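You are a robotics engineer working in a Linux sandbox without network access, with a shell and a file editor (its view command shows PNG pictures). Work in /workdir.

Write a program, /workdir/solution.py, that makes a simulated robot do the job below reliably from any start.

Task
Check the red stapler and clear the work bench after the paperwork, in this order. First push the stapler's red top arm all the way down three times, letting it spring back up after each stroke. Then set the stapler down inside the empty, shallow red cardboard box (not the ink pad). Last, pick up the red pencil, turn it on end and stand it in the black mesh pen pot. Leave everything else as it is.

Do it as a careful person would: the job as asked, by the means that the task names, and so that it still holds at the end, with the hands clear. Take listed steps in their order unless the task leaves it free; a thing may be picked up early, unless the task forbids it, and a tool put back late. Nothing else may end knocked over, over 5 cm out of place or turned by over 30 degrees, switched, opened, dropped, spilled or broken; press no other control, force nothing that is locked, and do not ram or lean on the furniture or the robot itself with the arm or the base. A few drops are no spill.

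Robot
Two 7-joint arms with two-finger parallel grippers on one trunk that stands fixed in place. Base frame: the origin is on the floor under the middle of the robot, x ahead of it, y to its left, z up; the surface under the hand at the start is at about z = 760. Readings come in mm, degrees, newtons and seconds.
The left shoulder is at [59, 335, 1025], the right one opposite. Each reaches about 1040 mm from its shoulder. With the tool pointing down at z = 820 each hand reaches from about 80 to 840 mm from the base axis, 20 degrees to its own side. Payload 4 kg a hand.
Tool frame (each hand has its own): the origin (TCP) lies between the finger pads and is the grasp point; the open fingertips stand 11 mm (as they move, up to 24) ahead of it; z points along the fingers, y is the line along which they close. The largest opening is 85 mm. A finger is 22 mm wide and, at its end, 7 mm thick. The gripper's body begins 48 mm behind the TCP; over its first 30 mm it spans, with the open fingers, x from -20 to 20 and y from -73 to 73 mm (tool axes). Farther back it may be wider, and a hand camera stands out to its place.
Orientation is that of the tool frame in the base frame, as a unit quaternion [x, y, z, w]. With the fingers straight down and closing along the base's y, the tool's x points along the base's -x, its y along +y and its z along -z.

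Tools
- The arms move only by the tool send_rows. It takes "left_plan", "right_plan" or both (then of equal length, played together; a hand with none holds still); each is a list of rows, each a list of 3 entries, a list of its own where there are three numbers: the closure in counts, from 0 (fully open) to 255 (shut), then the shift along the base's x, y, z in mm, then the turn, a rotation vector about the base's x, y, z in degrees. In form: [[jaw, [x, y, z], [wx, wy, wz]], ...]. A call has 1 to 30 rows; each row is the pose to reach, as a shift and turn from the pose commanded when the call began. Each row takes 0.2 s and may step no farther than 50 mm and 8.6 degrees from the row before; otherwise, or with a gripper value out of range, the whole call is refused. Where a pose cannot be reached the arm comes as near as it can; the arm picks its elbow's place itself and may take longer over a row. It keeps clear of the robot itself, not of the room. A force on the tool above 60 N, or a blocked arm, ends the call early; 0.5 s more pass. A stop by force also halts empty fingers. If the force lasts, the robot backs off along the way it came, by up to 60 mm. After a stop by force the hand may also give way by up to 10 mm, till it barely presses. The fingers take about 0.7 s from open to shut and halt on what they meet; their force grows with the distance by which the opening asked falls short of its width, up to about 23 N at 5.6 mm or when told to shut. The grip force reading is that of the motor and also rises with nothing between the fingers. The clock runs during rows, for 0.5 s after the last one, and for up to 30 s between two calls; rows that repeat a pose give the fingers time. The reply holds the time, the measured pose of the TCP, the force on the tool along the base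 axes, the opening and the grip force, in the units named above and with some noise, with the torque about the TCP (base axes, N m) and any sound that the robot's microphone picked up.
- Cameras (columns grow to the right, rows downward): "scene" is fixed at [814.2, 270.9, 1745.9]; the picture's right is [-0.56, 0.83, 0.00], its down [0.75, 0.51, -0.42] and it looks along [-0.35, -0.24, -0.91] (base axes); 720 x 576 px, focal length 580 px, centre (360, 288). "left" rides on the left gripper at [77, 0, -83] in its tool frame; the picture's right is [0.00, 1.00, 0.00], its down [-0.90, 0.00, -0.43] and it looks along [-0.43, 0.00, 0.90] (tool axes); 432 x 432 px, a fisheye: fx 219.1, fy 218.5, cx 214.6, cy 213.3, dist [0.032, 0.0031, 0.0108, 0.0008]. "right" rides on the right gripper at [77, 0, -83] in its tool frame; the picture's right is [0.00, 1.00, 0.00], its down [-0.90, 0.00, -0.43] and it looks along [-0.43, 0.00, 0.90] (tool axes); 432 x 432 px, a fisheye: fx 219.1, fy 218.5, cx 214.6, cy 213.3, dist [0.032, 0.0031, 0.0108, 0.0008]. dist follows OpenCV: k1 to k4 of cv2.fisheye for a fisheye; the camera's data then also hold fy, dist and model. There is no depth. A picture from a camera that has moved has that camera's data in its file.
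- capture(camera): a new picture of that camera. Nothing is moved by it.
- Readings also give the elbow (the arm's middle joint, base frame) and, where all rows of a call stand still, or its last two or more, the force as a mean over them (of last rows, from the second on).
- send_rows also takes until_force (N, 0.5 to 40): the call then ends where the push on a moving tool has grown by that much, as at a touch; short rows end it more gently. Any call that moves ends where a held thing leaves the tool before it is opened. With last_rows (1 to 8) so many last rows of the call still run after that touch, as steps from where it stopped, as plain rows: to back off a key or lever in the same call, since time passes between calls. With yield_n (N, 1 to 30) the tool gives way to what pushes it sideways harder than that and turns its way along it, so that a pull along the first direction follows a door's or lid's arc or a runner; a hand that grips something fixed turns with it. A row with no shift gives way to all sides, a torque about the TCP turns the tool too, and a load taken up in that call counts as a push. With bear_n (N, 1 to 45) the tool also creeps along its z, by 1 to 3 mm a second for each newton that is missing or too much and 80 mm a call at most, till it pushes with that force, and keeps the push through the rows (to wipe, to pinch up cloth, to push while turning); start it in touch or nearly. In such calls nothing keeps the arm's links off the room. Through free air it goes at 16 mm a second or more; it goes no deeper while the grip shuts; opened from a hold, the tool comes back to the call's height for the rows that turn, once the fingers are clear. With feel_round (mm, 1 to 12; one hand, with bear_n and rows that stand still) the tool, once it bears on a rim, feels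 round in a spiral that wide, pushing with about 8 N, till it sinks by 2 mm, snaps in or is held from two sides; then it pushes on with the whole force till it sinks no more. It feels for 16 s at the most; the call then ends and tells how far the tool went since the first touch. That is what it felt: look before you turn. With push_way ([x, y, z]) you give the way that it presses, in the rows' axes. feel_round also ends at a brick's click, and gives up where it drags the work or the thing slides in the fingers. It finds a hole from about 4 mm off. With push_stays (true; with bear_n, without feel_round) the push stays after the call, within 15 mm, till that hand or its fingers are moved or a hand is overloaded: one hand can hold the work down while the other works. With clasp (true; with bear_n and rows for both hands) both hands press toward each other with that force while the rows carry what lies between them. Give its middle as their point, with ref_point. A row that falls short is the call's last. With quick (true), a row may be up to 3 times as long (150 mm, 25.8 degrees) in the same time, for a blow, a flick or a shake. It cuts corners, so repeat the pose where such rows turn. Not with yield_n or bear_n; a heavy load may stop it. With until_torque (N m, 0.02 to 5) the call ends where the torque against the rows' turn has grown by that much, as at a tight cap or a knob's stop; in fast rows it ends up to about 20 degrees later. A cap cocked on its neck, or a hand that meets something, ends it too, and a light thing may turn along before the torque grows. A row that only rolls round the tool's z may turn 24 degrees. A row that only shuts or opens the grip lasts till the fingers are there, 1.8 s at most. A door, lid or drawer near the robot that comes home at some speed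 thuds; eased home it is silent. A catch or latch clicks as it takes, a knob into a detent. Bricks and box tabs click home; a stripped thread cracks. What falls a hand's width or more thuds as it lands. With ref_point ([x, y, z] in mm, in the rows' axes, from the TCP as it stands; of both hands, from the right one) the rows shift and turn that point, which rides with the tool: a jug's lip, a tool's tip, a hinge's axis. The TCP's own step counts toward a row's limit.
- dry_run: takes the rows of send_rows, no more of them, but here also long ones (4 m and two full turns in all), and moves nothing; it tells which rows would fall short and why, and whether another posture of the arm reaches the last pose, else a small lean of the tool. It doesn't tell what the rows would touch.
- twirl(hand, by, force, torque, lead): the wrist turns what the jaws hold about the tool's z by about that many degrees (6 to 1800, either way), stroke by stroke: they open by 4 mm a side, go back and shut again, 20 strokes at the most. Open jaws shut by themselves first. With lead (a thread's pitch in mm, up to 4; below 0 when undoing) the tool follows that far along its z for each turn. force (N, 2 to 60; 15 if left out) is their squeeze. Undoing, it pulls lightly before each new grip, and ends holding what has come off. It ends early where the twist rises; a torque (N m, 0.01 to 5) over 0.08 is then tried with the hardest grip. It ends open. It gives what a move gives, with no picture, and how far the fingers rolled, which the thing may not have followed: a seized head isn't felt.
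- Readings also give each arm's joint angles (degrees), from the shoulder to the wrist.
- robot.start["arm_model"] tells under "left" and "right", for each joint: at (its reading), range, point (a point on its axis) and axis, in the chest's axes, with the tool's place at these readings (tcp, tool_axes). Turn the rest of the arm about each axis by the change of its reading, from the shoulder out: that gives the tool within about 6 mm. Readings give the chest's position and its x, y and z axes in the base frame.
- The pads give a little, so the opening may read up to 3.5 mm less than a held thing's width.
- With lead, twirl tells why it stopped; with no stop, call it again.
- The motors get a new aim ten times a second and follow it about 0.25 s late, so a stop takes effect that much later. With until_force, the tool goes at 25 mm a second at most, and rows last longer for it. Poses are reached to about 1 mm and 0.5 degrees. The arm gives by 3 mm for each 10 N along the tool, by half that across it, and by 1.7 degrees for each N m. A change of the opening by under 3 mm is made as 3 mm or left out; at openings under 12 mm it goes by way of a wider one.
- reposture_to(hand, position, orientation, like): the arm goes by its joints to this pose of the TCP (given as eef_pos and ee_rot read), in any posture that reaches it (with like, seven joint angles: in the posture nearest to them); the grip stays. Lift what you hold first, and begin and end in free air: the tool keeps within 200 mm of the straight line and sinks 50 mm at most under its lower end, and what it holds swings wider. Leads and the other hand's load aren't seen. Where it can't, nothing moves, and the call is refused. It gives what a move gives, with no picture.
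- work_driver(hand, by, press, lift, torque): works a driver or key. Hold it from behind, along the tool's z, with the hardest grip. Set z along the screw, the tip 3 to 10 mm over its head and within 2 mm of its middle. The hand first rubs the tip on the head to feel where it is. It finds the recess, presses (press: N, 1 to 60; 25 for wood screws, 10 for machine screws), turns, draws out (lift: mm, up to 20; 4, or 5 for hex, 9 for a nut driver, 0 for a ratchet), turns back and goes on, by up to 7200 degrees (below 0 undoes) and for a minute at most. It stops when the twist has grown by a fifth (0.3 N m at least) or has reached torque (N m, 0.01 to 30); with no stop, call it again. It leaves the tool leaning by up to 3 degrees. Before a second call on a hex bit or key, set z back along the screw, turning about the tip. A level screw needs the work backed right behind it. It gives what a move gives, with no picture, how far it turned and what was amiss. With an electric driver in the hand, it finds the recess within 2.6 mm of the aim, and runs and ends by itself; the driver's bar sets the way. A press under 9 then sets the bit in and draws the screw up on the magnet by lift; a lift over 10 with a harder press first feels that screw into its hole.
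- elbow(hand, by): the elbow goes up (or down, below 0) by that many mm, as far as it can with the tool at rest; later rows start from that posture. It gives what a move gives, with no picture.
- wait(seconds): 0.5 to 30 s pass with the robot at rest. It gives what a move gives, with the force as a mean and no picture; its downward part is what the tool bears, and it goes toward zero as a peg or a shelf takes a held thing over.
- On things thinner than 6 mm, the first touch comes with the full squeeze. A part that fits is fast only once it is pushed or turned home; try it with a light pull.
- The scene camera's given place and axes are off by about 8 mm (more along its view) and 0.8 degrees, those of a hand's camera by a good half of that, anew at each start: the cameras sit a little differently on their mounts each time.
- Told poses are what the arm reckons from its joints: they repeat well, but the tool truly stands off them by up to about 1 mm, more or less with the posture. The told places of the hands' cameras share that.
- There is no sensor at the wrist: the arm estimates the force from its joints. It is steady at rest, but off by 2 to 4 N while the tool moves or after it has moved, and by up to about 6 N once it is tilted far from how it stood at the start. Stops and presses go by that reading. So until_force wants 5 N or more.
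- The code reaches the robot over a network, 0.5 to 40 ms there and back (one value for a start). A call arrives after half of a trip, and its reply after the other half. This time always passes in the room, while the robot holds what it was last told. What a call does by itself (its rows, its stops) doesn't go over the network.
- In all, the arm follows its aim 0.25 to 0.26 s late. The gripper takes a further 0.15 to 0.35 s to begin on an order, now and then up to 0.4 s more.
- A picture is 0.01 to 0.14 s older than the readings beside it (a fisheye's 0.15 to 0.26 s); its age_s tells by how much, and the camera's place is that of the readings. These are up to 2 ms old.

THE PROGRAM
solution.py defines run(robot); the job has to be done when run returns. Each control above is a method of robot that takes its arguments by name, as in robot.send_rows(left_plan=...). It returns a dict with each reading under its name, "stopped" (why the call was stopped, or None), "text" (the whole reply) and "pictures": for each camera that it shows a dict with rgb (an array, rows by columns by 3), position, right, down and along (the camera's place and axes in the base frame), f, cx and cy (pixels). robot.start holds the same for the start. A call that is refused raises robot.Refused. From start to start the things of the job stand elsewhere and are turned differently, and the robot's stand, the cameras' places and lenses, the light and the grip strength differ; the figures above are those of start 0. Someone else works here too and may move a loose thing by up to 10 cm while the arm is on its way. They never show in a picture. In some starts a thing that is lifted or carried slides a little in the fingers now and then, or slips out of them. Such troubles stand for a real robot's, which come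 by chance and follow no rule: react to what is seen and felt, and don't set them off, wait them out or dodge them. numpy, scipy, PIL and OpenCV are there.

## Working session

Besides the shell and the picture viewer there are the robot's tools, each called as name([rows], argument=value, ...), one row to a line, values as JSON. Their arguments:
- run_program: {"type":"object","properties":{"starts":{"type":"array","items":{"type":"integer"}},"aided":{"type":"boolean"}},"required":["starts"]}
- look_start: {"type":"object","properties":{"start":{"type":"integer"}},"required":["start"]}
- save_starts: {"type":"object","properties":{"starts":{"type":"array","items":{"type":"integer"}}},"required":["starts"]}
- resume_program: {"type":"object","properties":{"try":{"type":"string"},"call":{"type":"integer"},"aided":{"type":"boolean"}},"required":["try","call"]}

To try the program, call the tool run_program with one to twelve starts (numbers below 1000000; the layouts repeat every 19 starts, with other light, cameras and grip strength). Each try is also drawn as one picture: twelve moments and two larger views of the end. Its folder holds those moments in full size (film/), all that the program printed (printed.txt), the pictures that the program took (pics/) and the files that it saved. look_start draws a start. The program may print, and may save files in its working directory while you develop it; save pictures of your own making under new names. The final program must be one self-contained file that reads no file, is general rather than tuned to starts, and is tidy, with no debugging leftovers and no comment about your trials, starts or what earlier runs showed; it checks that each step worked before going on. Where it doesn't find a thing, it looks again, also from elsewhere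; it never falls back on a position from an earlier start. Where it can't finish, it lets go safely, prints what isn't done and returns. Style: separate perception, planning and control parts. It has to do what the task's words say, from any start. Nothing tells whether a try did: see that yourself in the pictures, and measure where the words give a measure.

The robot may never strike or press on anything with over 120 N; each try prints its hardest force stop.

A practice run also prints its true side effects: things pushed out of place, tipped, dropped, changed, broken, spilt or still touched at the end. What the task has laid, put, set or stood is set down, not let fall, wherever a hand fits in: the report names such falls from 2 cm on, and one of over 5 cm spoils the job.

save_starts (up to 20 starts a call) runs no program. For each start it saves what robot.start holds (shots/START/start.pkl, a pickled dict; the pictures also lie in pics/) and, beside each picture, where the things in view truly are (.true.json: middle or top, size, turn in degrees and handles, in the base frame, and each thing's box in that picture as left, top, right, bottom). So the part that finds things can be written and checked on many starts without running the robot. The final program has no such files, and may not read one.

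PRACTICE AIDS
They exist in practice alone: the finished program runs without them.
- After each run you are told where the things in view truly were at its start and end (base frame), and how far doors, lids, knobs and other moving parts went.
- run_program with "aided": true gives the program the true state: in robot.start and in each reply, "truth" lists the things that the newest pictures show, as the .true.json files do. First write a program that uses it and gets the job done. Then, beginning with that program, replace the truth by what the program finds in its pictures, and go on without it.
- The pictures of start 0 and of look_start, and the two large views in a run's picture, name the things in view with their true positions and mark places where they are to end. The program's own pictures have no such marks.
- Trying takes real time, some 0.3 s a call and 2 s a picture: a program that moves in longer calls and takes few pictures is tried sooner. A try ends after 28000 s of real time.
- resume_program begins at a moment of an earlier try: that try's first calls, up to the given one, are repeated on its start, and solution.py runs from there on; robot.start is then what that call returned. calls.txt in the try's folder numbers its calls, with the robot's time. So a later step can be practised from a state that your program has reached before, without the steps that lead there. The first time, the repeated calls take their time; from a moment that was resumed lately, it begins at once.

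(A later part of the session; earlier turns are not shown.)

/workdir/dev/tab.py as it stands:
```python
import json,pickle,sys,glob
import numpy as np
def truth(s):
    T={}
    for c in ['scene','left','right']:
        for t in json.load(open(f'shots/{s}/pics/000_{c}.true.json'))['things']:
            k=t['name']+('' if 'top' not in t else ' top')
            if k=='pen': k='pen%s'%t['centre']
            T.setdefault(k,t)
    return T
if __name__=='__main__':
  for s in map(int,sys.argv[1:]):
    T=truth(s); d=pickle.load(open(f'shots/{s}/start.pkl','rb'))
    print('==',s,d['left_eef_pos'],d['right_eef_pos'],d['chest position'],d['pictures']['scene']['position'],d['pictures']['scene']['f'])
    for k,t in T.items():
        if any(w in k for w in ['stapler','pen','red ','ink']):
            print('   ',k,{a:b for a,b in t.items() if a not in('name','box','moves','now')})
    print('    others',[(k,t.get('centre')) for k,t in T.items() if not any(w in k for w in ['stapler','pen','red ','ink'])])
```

View /workdir/dev/m0.png

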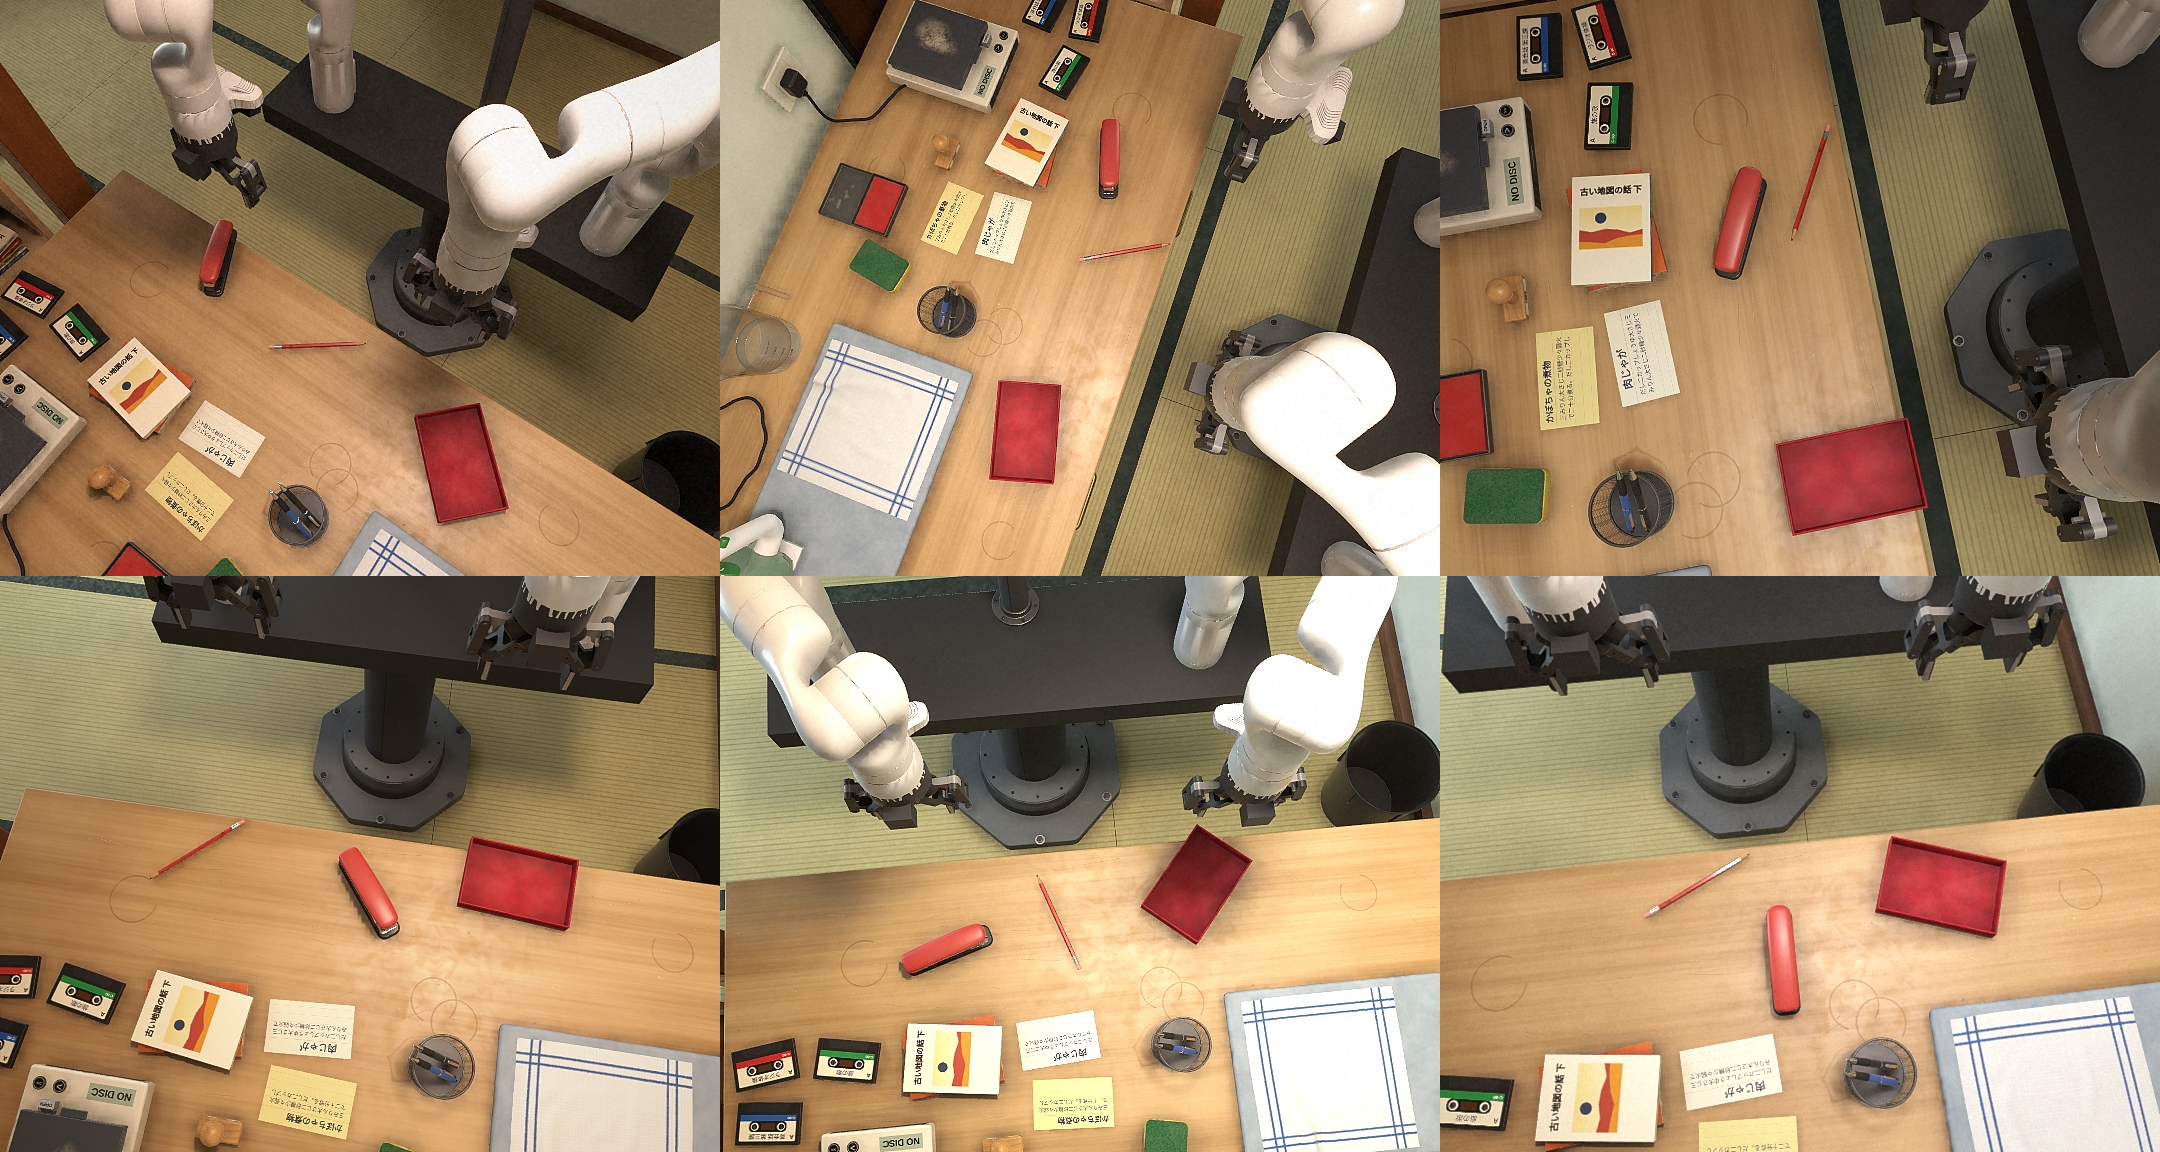

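View /workdir/dev/m6.png

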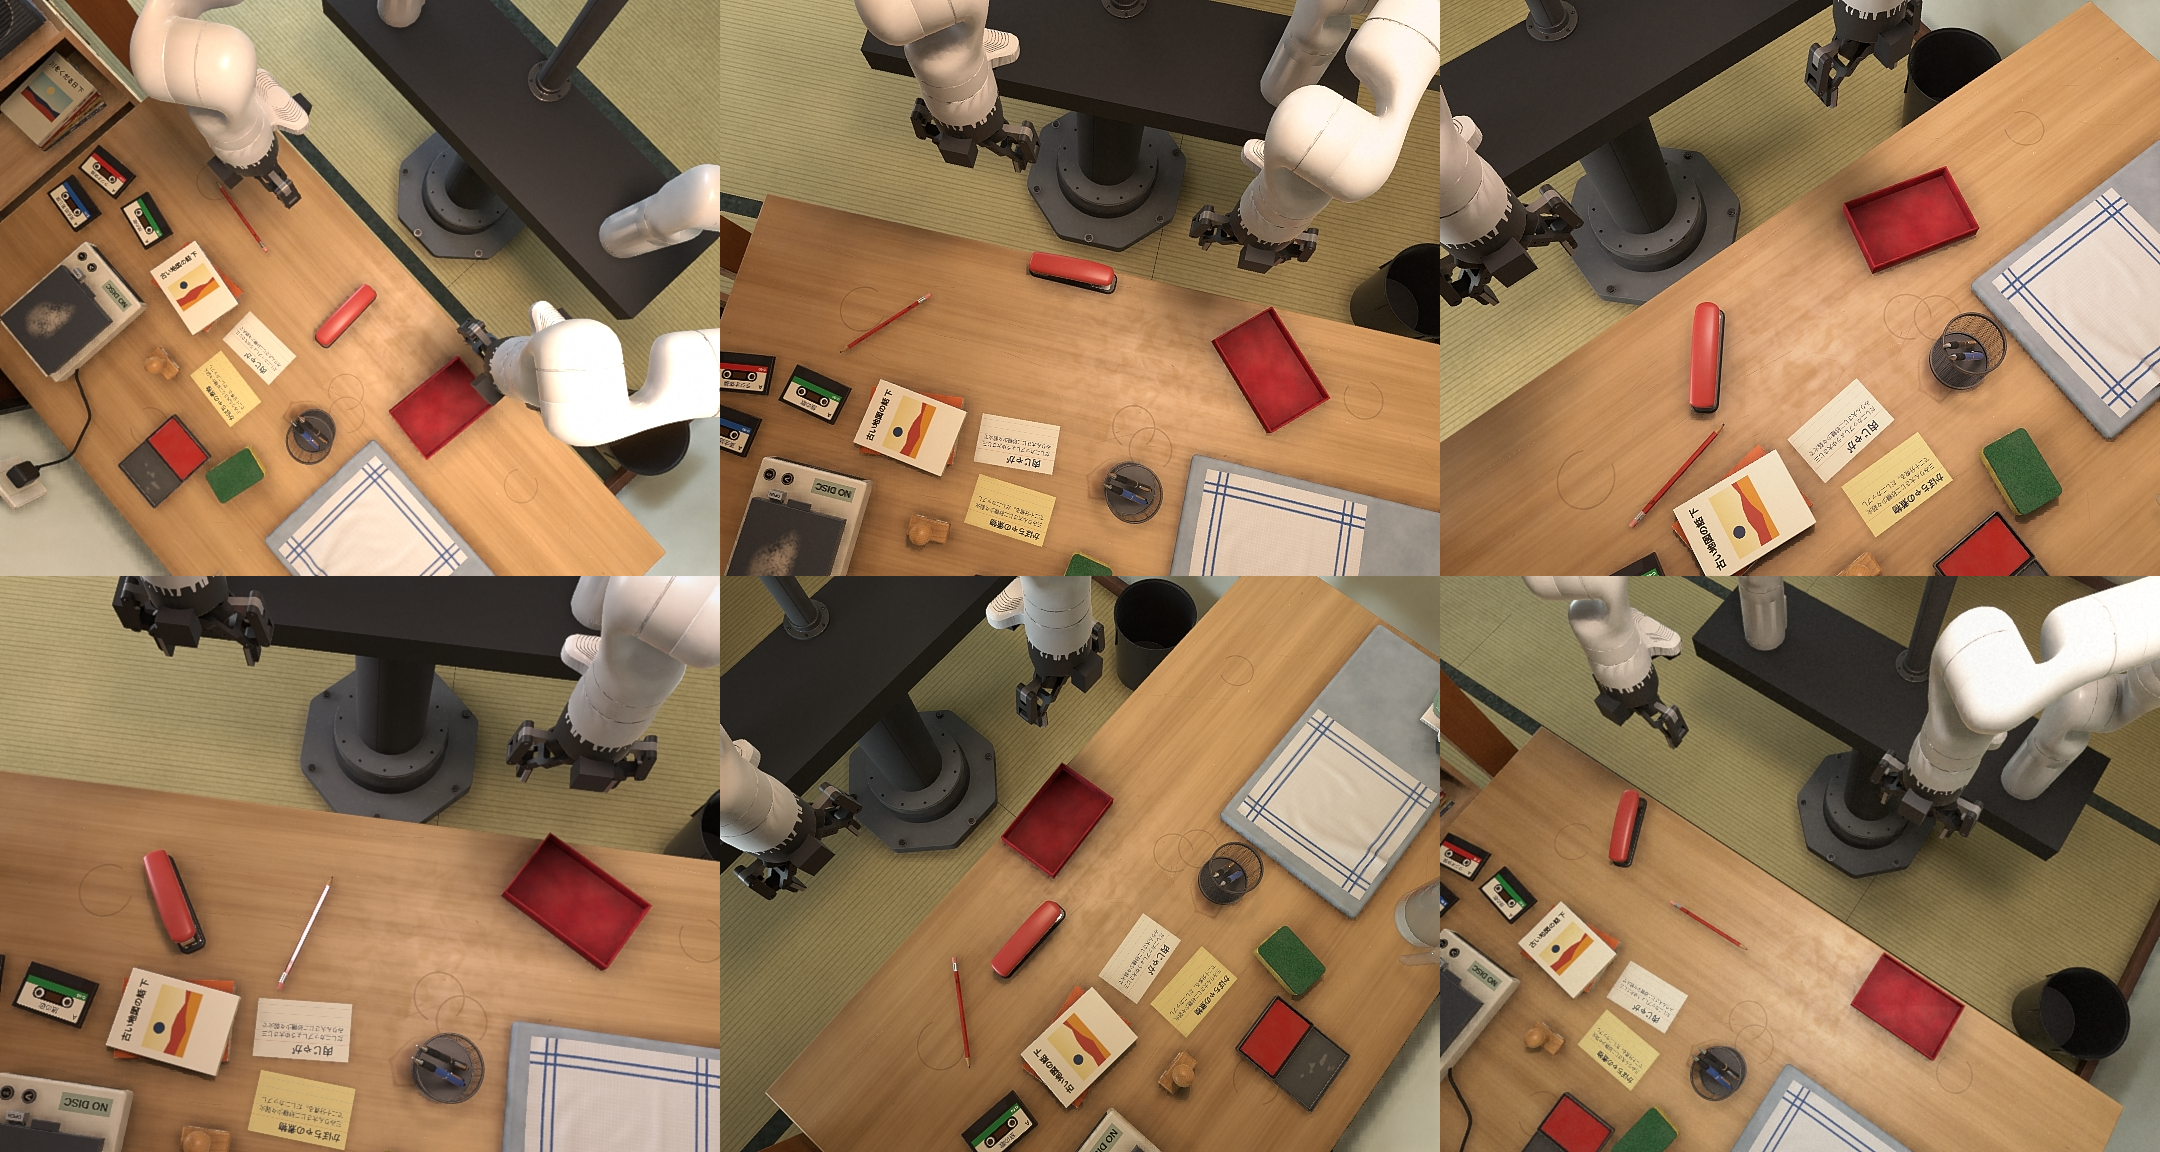

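View /workdir/dev/m12.png

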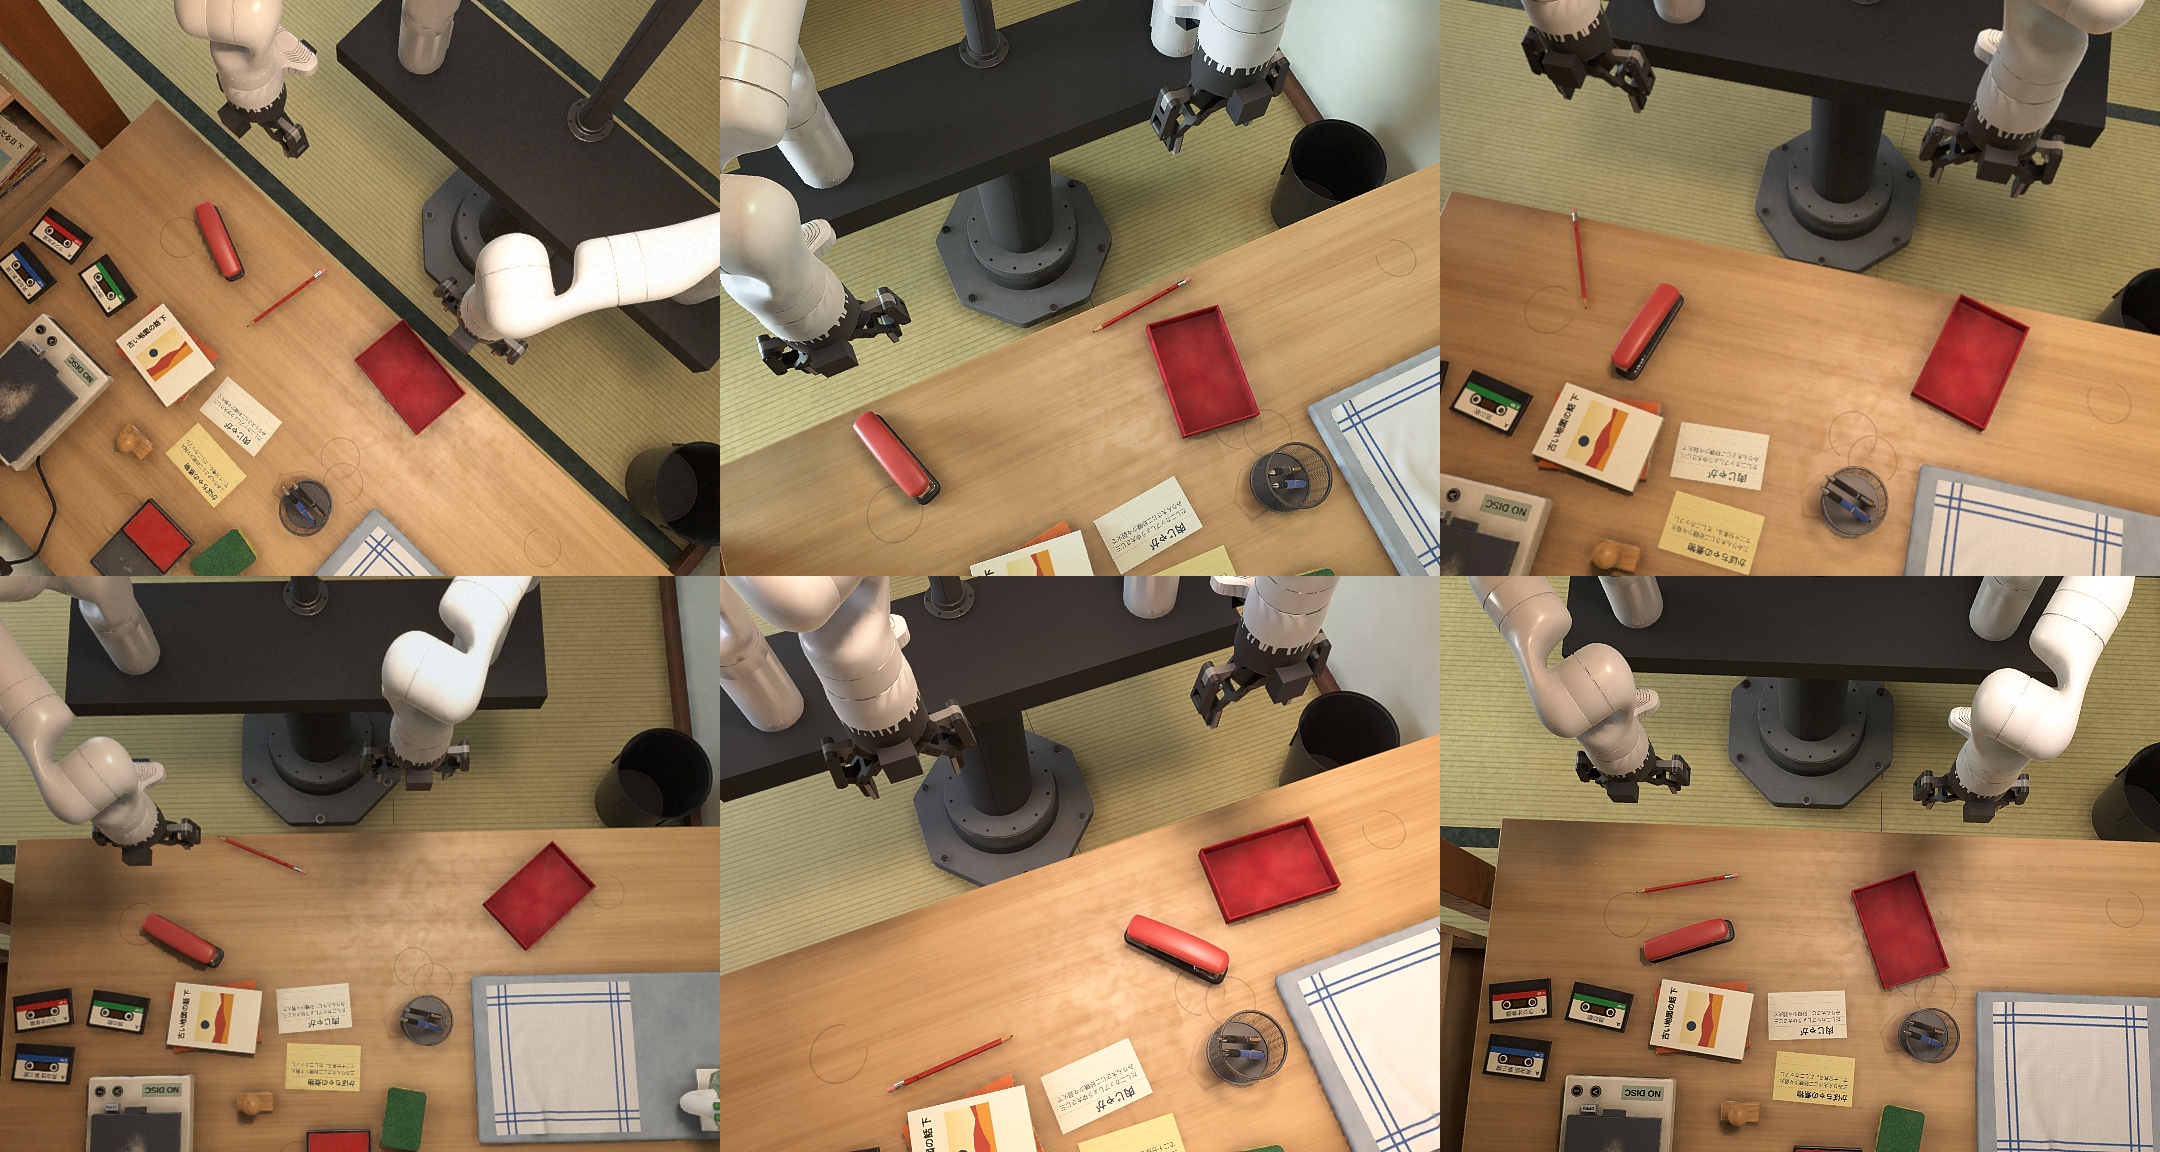

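```bash
cd /workdir; cat > dev/zoom.py <<'E'
import sys,pickle,numpy as np,cv2
sys.path.insert(0,'dev')
from tab import truth
def proj(p,P):
    d=np.asarray(P,float)-p['position']; x,y,z=d@p['right'],d@p['down'],d@p['along']
    if p.get('model')=='fisheye':
        r=np.hypot(x,y); th=np.arctan2(r,z); k=p['dist']; td=th*(1+k[0]*th**2+k[1]*th**4+k[2]*th**6+k[3]*th**8)
        return np.array([p['cx']+p['f']*td*x/r,p['cy']+p['fy']*td*y/r])
    return np.array([p['cx']+p['f']*x/z,p['cy']+p['f']*y/z])
if __name__=='__main__':
  for name,key,R in [('stapler','stapler',70),('pot','pen pot top',60),('pencil','pencil',75)]:
    tiles=[]
    for s in range(18):
        d=pickle.load(open(f'shots/{s}/start.pkl','rb')); T=truth(s); p=d['pictures']['scene']
        c=np.array(T[key].get('centre',T[key].get('top')))
        if name=='pot': c[2]=810
        u=proj(p,c); im=cv2.getRectSubPix(p['rgb'],(2*R,2*R),tuple(map(float,u)))
        tiles.append(cv2.resize(im,(330,330),interpolation=cv2.INTER_CUBIC))
    W=np.vstack([np.hstack(tiles[i:i+6]) for i in range(0,18,6)])
    cv2.imwrite(f'dev/z_{name}.png',W[...,::-1])
E
python3 dev/zoom.py
```

```text
(no output)
```

View /workdir/dev/z_stapler.png

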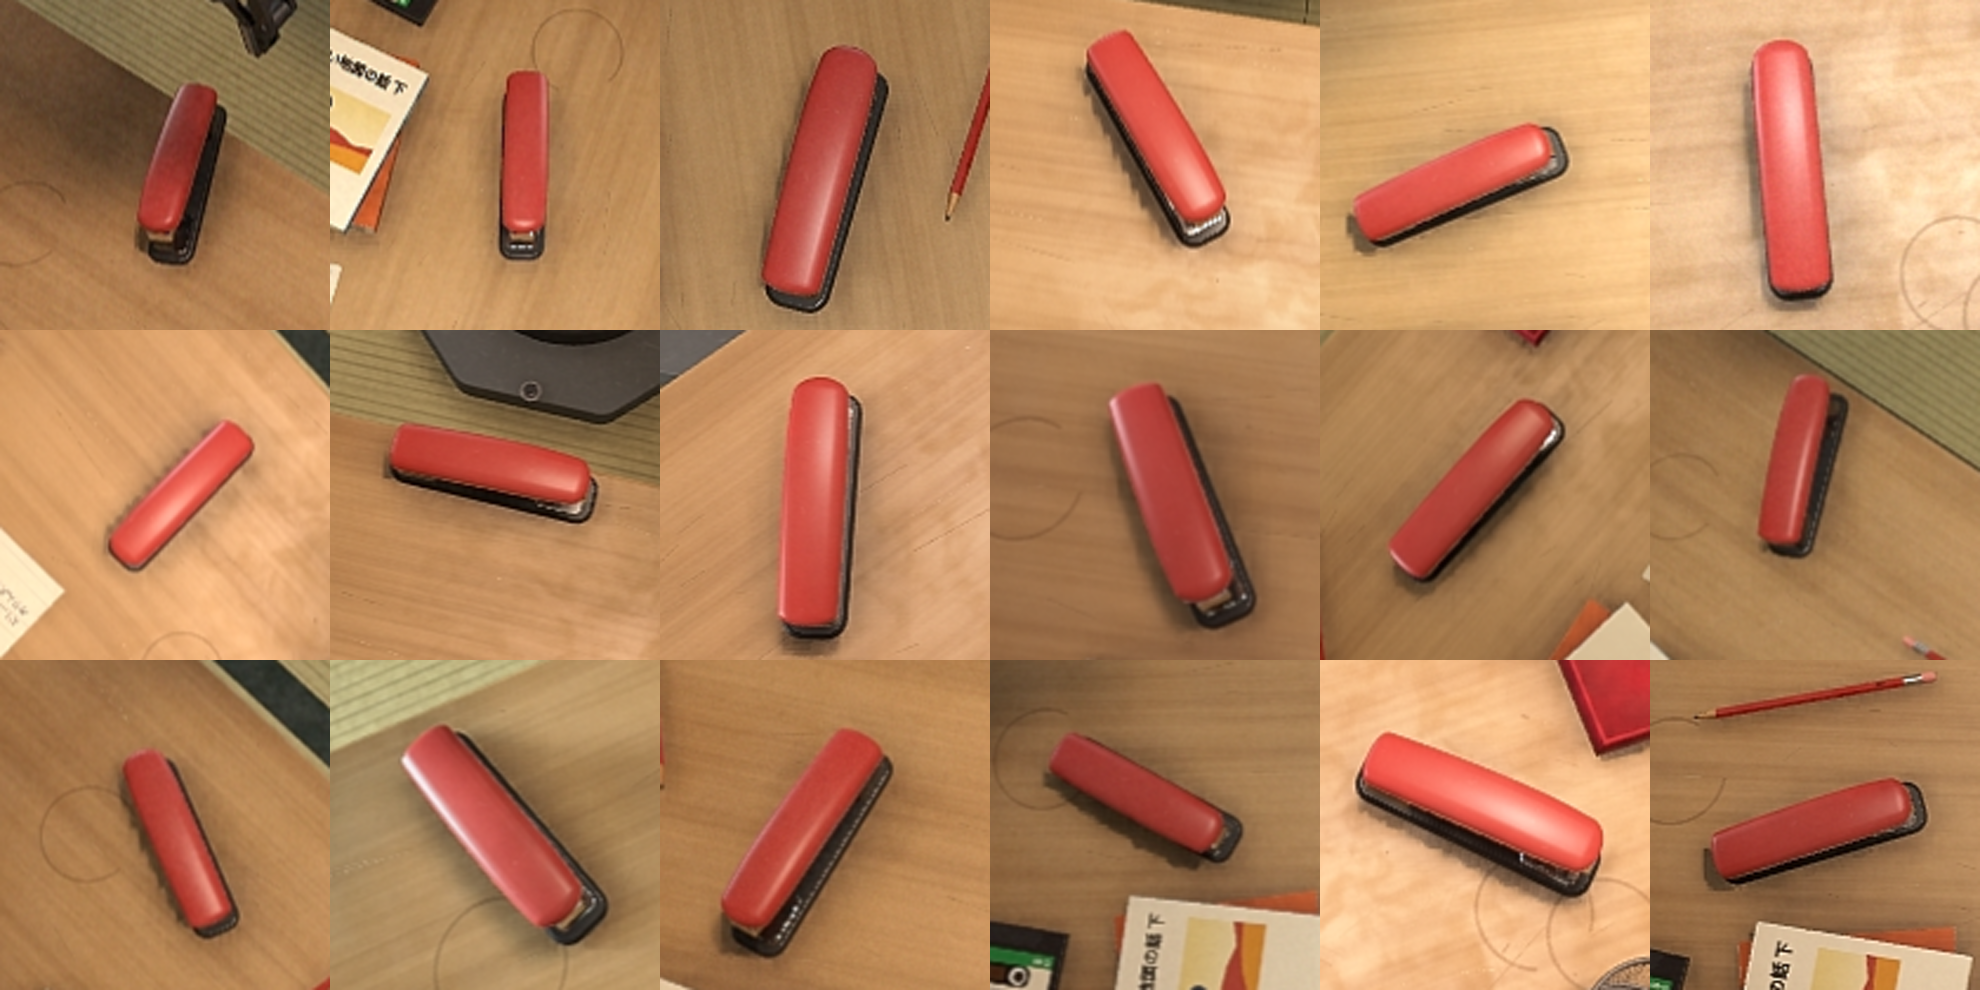

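View /workdir/dev/z_pot.png

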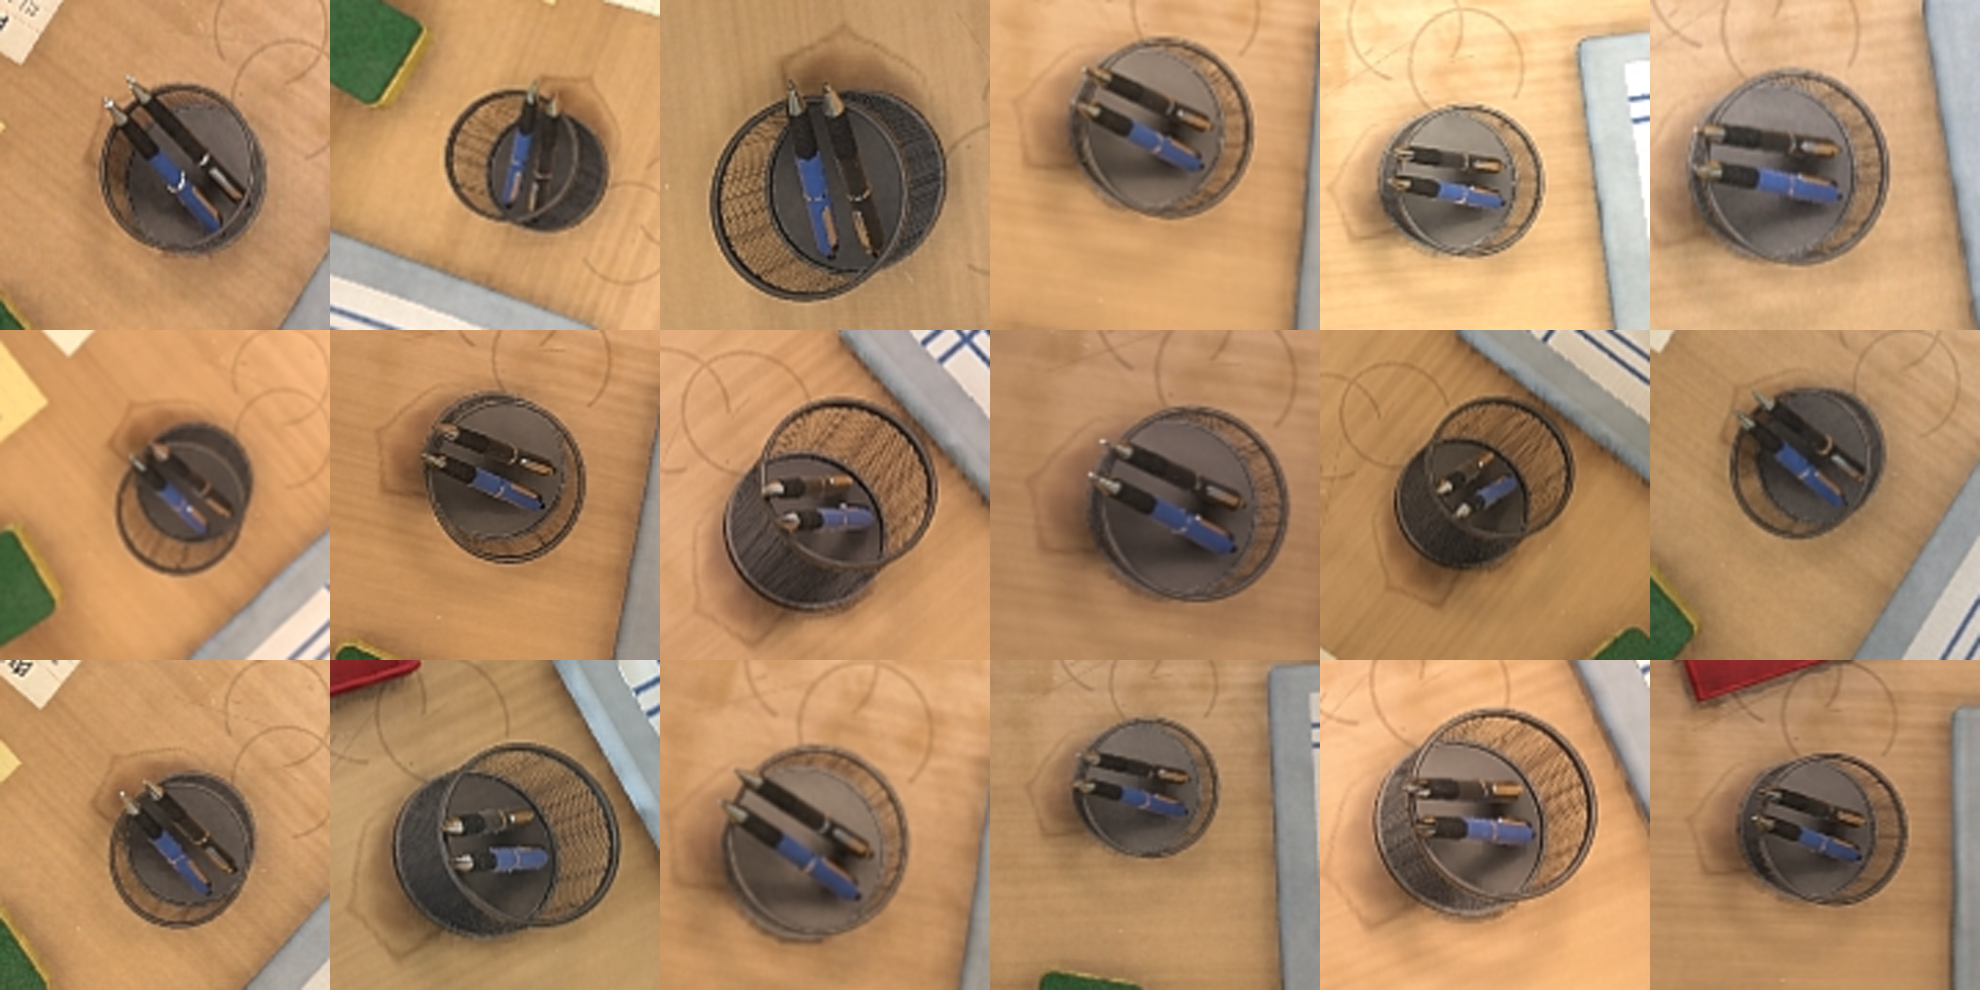

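```bash
cd /workdir; cat > dev/lib.py <<'E'
import numpy as np, cv2, pickle, time
from scipy.spatial.transform import Rotation as Rot

def down(yaw, tilt=0.0):
    """tool x points along yaw; tilt>0 swings tool z towards tool x"""
    c,s=np.cos(np.radians(yaw)),np.sin(np.radians(yaw))
    R=np.array([[c,s,0],[s,-c,0],[0,0,-1.0]]).T
    return R@Rot.from_euler('y',tilt,degrees=True).as_matrix()

class B:
    def __init__(s,robot):
        s.r=robot; s.last=robot.start; s.jaw={'left':0,'right':0}; s.log=[]; s.n=0
        s.cmd={h:s.pose(h) for h in s.jaw}
    def pose(s,h):
        return np.array(s.last[h+'_eef_pos'],float),Rot.from_quat(s.last[h+'_ee_rot']).as_matrix()
    def go(s,h,p=None,R=None,jaw=None,step=40,ang=8,hold=0,spin=0,**kw):
        p0,R0=s.cmd[h]
        p=p0 if p is None else np.array(p,float); R=R0 if R is None else R
        if jaw is not None: s.jaw[h]=jaw
        w=Rot.from_matrix(R@R0.T).as_rotvec(degrees=True)
        if spin and np.sign(w[2])!=spin and np.linalg.norm(w)>1:
            w=w*(1-360/np.linalg.norm(w))
        n=int(max(1,np.ceil(np.linalg.norm(p-p0)/step),np.ceil(np.linalg.norm(w)/ang)))
        i=0
        while i<n:
            m=min(20,n-i)
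            rows=[[s.jaw[h],list((p-p0)*k/n),list(w*k/n)] for k in range(1,m+1)]
            i+=m
            if i==n: rows+=[rows[-1]]*hold
            s.last=s.r.send_rows(**{h+'_plan':rows},**kw)
            if s.last['stopped']: break
        s.cmd[h]=(p,R)
        if s.last['stopped']:
            s.cmd[h]=s.pose(h)
        return s.last
    def show(s,h,tag=''):
        L=s.last
        print(tag,L['time'],L[h+'_eef_pos'],'F',L[h+'_wrist_force'],'T',L[h+'_ft_torque'],'op',L[h+'_opening'],L[h+'_finger_force'],'q',L[h+'_joint angles'],L['stopped'])
    def cap(s,c,tag=''):
        r=s.r.capture(camera=c)
        s.log.append((tag,c,r,dict(s.last,pictures=None)))
        return r
    def save(s): pickle.dump(s.log,open('log.pkl','wb'))
def find(truth,name,key='centre'):
    for t in truth:
        if t['name']==name and key in t: return t
E
cat > dev/e1.py <<'E'
def run(robot):
    b=B(robot); T=robot.start['truth']
    print(type(T), T if isinstance(T,dict) and 0 else '')
    if isinstance(T,dict): print(T.keys()); T=T.get('things') or sum([v['things'] if isinstance(v,dict) else v for v in T.values()],[])
    st=find(T,'stapler'); arm=find(T,'stapler arm')
    c=np.array(st['centre']); yaw=st['yaw']; h='right'
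    hd=np.array(arm['handles'][0])
    r=robot.dry_run(right_plan=[[0,[0,0,0],[0,0,90]],[0,[0,0,0],[0,0,180]],[0,[400,0,0],[0,0,180]]]); print('DRY',r)
    r=robot.dry_run(right_plan=[[0,[0,0,0],[0,0,-90]],[0,[0,0,0],[0,0,-180]]]); print('DRY',r)
    r=b.go(h,[c[0],c[1],930],down(yaw)); print(r['text'],r.keys(),r['pictures'].keys())
    r=b.cap(h,'above930'); print(r['text'],r.keys())
    b.go(h,[c[0],c[1],860]); b.cap(h,'above860'); b.show(h)
    b.go(h,[hd[0],hd[1],860],jaw=255,hold=5); b.show(h); b.cap(h,'closed')
    for z in np.arange(846,808,-2):
        b.go(h,[hd[0],hd[1],z],hold=2); b.show(h,str(z))
        if b.last['stopped']: print(b.last['text']); break
        if 'sound' in b.last['text'] or 'hear' in b.last['text']: print(b.last['text'])
    r=b.cap(h,'pressed'); print(find(r['truth'],'stapler arm'))
    b.go(h,[hd[0],hd[1],870]); b.show(h)
    r=b.cap('scene'); print(find(r['truth'],'stapler arm'))
    b.go(h,jaw=0,hold=4)
    # side view
    b.go(h,[c[0],c[1],950],down(yaw+90+0)); b.show(h)
    d=np.array([np.cos(np.radians(yaw+90)),np.sin(np.radians(yaw+90)),0])
    b.go(h,c+d*60+[0,0,60],down(yaw+90,-15)); b.show(h); b.cap(h,'side')
    b.go(h,c+d*30+[0,0,160],down(yaw+90,0)); b.show(h); b.cap(h,'side2')
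    b.save()
E
cat dev/lib.py dev/e1.py > solution.py
```

```text
(no output)
```

run_program(starts=[0], aided=true)

```text
start 0: the program ran to its end; ended at 33 s after 36 calls; force stops 0; side effects: none; picture: runs/002_start0/film.png
truly, at the start (base frame, mm): stapler arm middle [536.0, -260.0, 801.0], turned to -0.0 degrees (shut 0.0, open 9.0); stapler middle [537.0, -259.0, 776.0], turned -152.0 degrees; red box top [606.0, 310.0, 764.0], turned -45.0 degrees; pencil middle [572.0, -4.0, 764.0], turned 126.0 degrees; pen pot top [820.0, 150.0, 764.0], turned -90.0 degrees; red card box middle [606.0, 310.0, 773.0], turned -45.0 degrees; pen middle [808.0, 146.0, 825.0], turned -100.0 degrees; new paperback middle [808.0, -208.0, 782.0], turned -97.0 degrees; pen middle [825.0, 142.0, 824.0], turned -104.0 degrees; paperback book middle [805.0, -210.0, 768.0], turned -84.0 degrees; pen pot middle [820.0, 150.0, 809.0], turned -90.0 degrees; recipe card middle [795.0, -40.0, 761.0], turned -86.0 degrees; right bench drawer middle [689.0, -215.0, 645.0], slid to 0.0 (shut 0.0, open 320.0); cassette middle [795.0, -380.0, 764.0], turned -100.0 degrees
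truly, at the end (base frame, mm): stapler arm middle [536.0, -260.0, 801.0], turned to -0.0 degrees (shut 0.0, open 9.0); stapler middle [537.0, -259.0, 776.0], turned -152.0 degrees; red box top [606.0, 310.0, 764.0], turned -45.0 degrees; pencil middle [572.0, -4.0, 764.0], turned 126.0 degrees; pen pot top [820.0, 150.0, 764.0], turned -90.0 degrees; red card box middle [606.0, 310.0, 773.0], turned -45.0 degrees; new paperback middle [808.0, -208.0, 782.0], turned -97.0 degrees; paperback book middle [805.0, -210.0, 768.0], turned -84.0 degrees; cassette middle [795.0, -380.0, 764.0], turned -100.0 degrees; right bench drawer middle [689.0, -215.0, 645.0], slid to 0.0 (shut 0.0, open 320.0); pen middle [808.0, 146.0, 825.0], turned -100.0 degrees; recipe card middle [795.0, -40.0, 761.0], turned -86.0 degrees; pen middle [825.0, 142.0, 824.0], turned -104.0 degrees; pen pot middle [820.0, 150.0, 809.0], turned -90.0 degrees; cassette middle [790.0, -510.0, 764.0], turned -82.0 degrees
truly, parts that move: stapler arm turns from 0 (shut) to 9 (open) degrees: -0 at the start, -0 to 8.5 on the way, -0 at the end; right bench drawer slides from 0 (shut) to 320 (open) mm: 0 at the start, 0 to 0 on the way, 0 at the end; disc player play key slides from 0 (shut) to 2 (open) mm: -0 at the start, -0 to -0 on the way, -0 at the end; disc player skip key slides from 0 (shut) to 2 (open) mm: -0 at the start, -0 to -0 on the way, -0 at the end
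5, -240.2, 838.9] F [-3.0, 1.4, 16.3] T [-0.36, -0.02, -0.06] op 0.0 13.5 q [-17.1, 51.7, -50.2, 86.3, 43.1, 62.6, 165.1] None
828 15.6 [573.8, -239.9, 838.2] F [-2.4, 1.9, 18.5] T [-0.32, -0.02, -0.02] op 0.0 13.1 q [-17.1, 51.7, -50.2, 86.5, 43.2, 62.4, 165.0] None
826 16.7 [574.0, -239.8, 837.3] F [-2.3, 2.0, 19.7] T [-0.4, 0.05, -0.01] op 0.0 13.2 q [-17.0, 51.8, -50.1, 86.4, 43.3, 62.3, 165.0] None
824 17.8 [574.6, -239.6, 836.2] F [-3.1, 1.9, 21.5] T [-0.37, -0.02, -0.01] op 0.0 13.3 q [-17.0, 52.0, -50.1, 86.4, 43.4, 62.2, 164.9] None
822 18.9 [574.7, -239.5, 835.4] F [-2.4, 2.1, 23.1] T [-0.22, -0.04, -0.03] op 0.0 13.0 q [-17.0, 52.0, -50.0, 86.5, 43.5, 62.0, 164.8] None
820 20.1 [574.8, -239.7, 834.2] F [-2.3, 2.3, 24.8] T [-0.36, 0.05, -0.01] op 0.0 13.0 q [-16.9, 52.1, -49.9, 86.5, 43.6, 61.9, 164.8] None
818 21.2 [575.3, -239.4, 833.2] F [-2.3, 2.6, 26.8] T [-0.37, 0.16, -0.05] op 0.0 12.8 q [-16.8, 52.2, -49.9, 86.5, 43.6, 61.8, 164.8] None
816 22.3 [575.4, -239.1, 832.5] F [-1.1, 1.4, 28.6] T [-0.26, 0.14, -0.02] op 0.0 12.6 q [-16.8, 52.2, -49.8, 86.7, 43.8, 61.5, 164.6] None
814 23.4 [575.6, -239.1, 831.3] F [-1.3, 1.2, 29.9] T [-0.26, 0.16, -0.01] op 0.0 12.5 q [-16.7, 52.3, -49.7, 86.7, 43.9, 61.4, 164.5] None
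812 24.6 [575.8, -238.8, 830.3] F [-1.6, 1.1, 31.2] T [-0.47, 0.14, 0.01] op 0.0 12.7 q [-16.6, 52.4, -49.6, 86.7, 44.0, 61.3, 164.5] None
810 25.7 [576.1, -238.9, 829.0] F [-2.2, 1.4, 33.2] T [-0.37, 0.24, 0.02] op 0.0 12.9 q [-16.5, 52.5, -49.5, 86.7, 44.1, 61.3, 164.4] None
{'name': 'stapler arm', 'centre': [537.0, -259.0, 792.0], 'handles': [[576.0, -239.0, 801.0]], 'moves': 'turns', 'axis': [-0.46, 0.89, 0.0], 'pivot': [485.0, -286.0, 784.0], 'now': 8.5, 'shut_open': [0.0, 9.0]}
 26.7 [571.4, -240.9, 870.0] F [0.2, 0.0, -0.5] T [0.25, 0.07, -0.06] op 0.0 18.0 q [-18.0, 49.2, -52.0, 84.9, 40.9, 66.0, 166.7] None
{'name': 'stapler arm', 'centre': [536.0, -260.0, 801.0], 'handles': [[572.0, -241.0, 816.0]], 'moves': 'turns', 'axis': [-0.46, 0.89, 0.0], 'pivot': [485.0, -286.0, 784.0], 'now': -0.0, 'shut_open': [0.0, 9.0]}
 31.1 [558.3, -247.4, 899.1] F [-0.8, -0.3, 0.1] T [0.13, -0.05, 0.09] op 85.1 0.1 q [-21.8, 86.3, -117.4, 85.8, 88.0, 117.4, 175.3] None
 31.9 [559.0, -249.6, 896.0] F [-0.6, -0.8, 1.0] T [0.18, -0.02, 0.03] op 85.1 0.1 q [-22.2, 86.7, -117.3, 85.7, 87.9, 117.1, 175.3] None
 33.0 [544.3, -223.2, 996.0] F [-1.1, 1.0, -0.7] T [0.02, -0.05, -0.16] op 85.1 0.1 q [-16.1, 63.2, -100.5, 82.3, 75.5, 112.5, 172.2] None
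```

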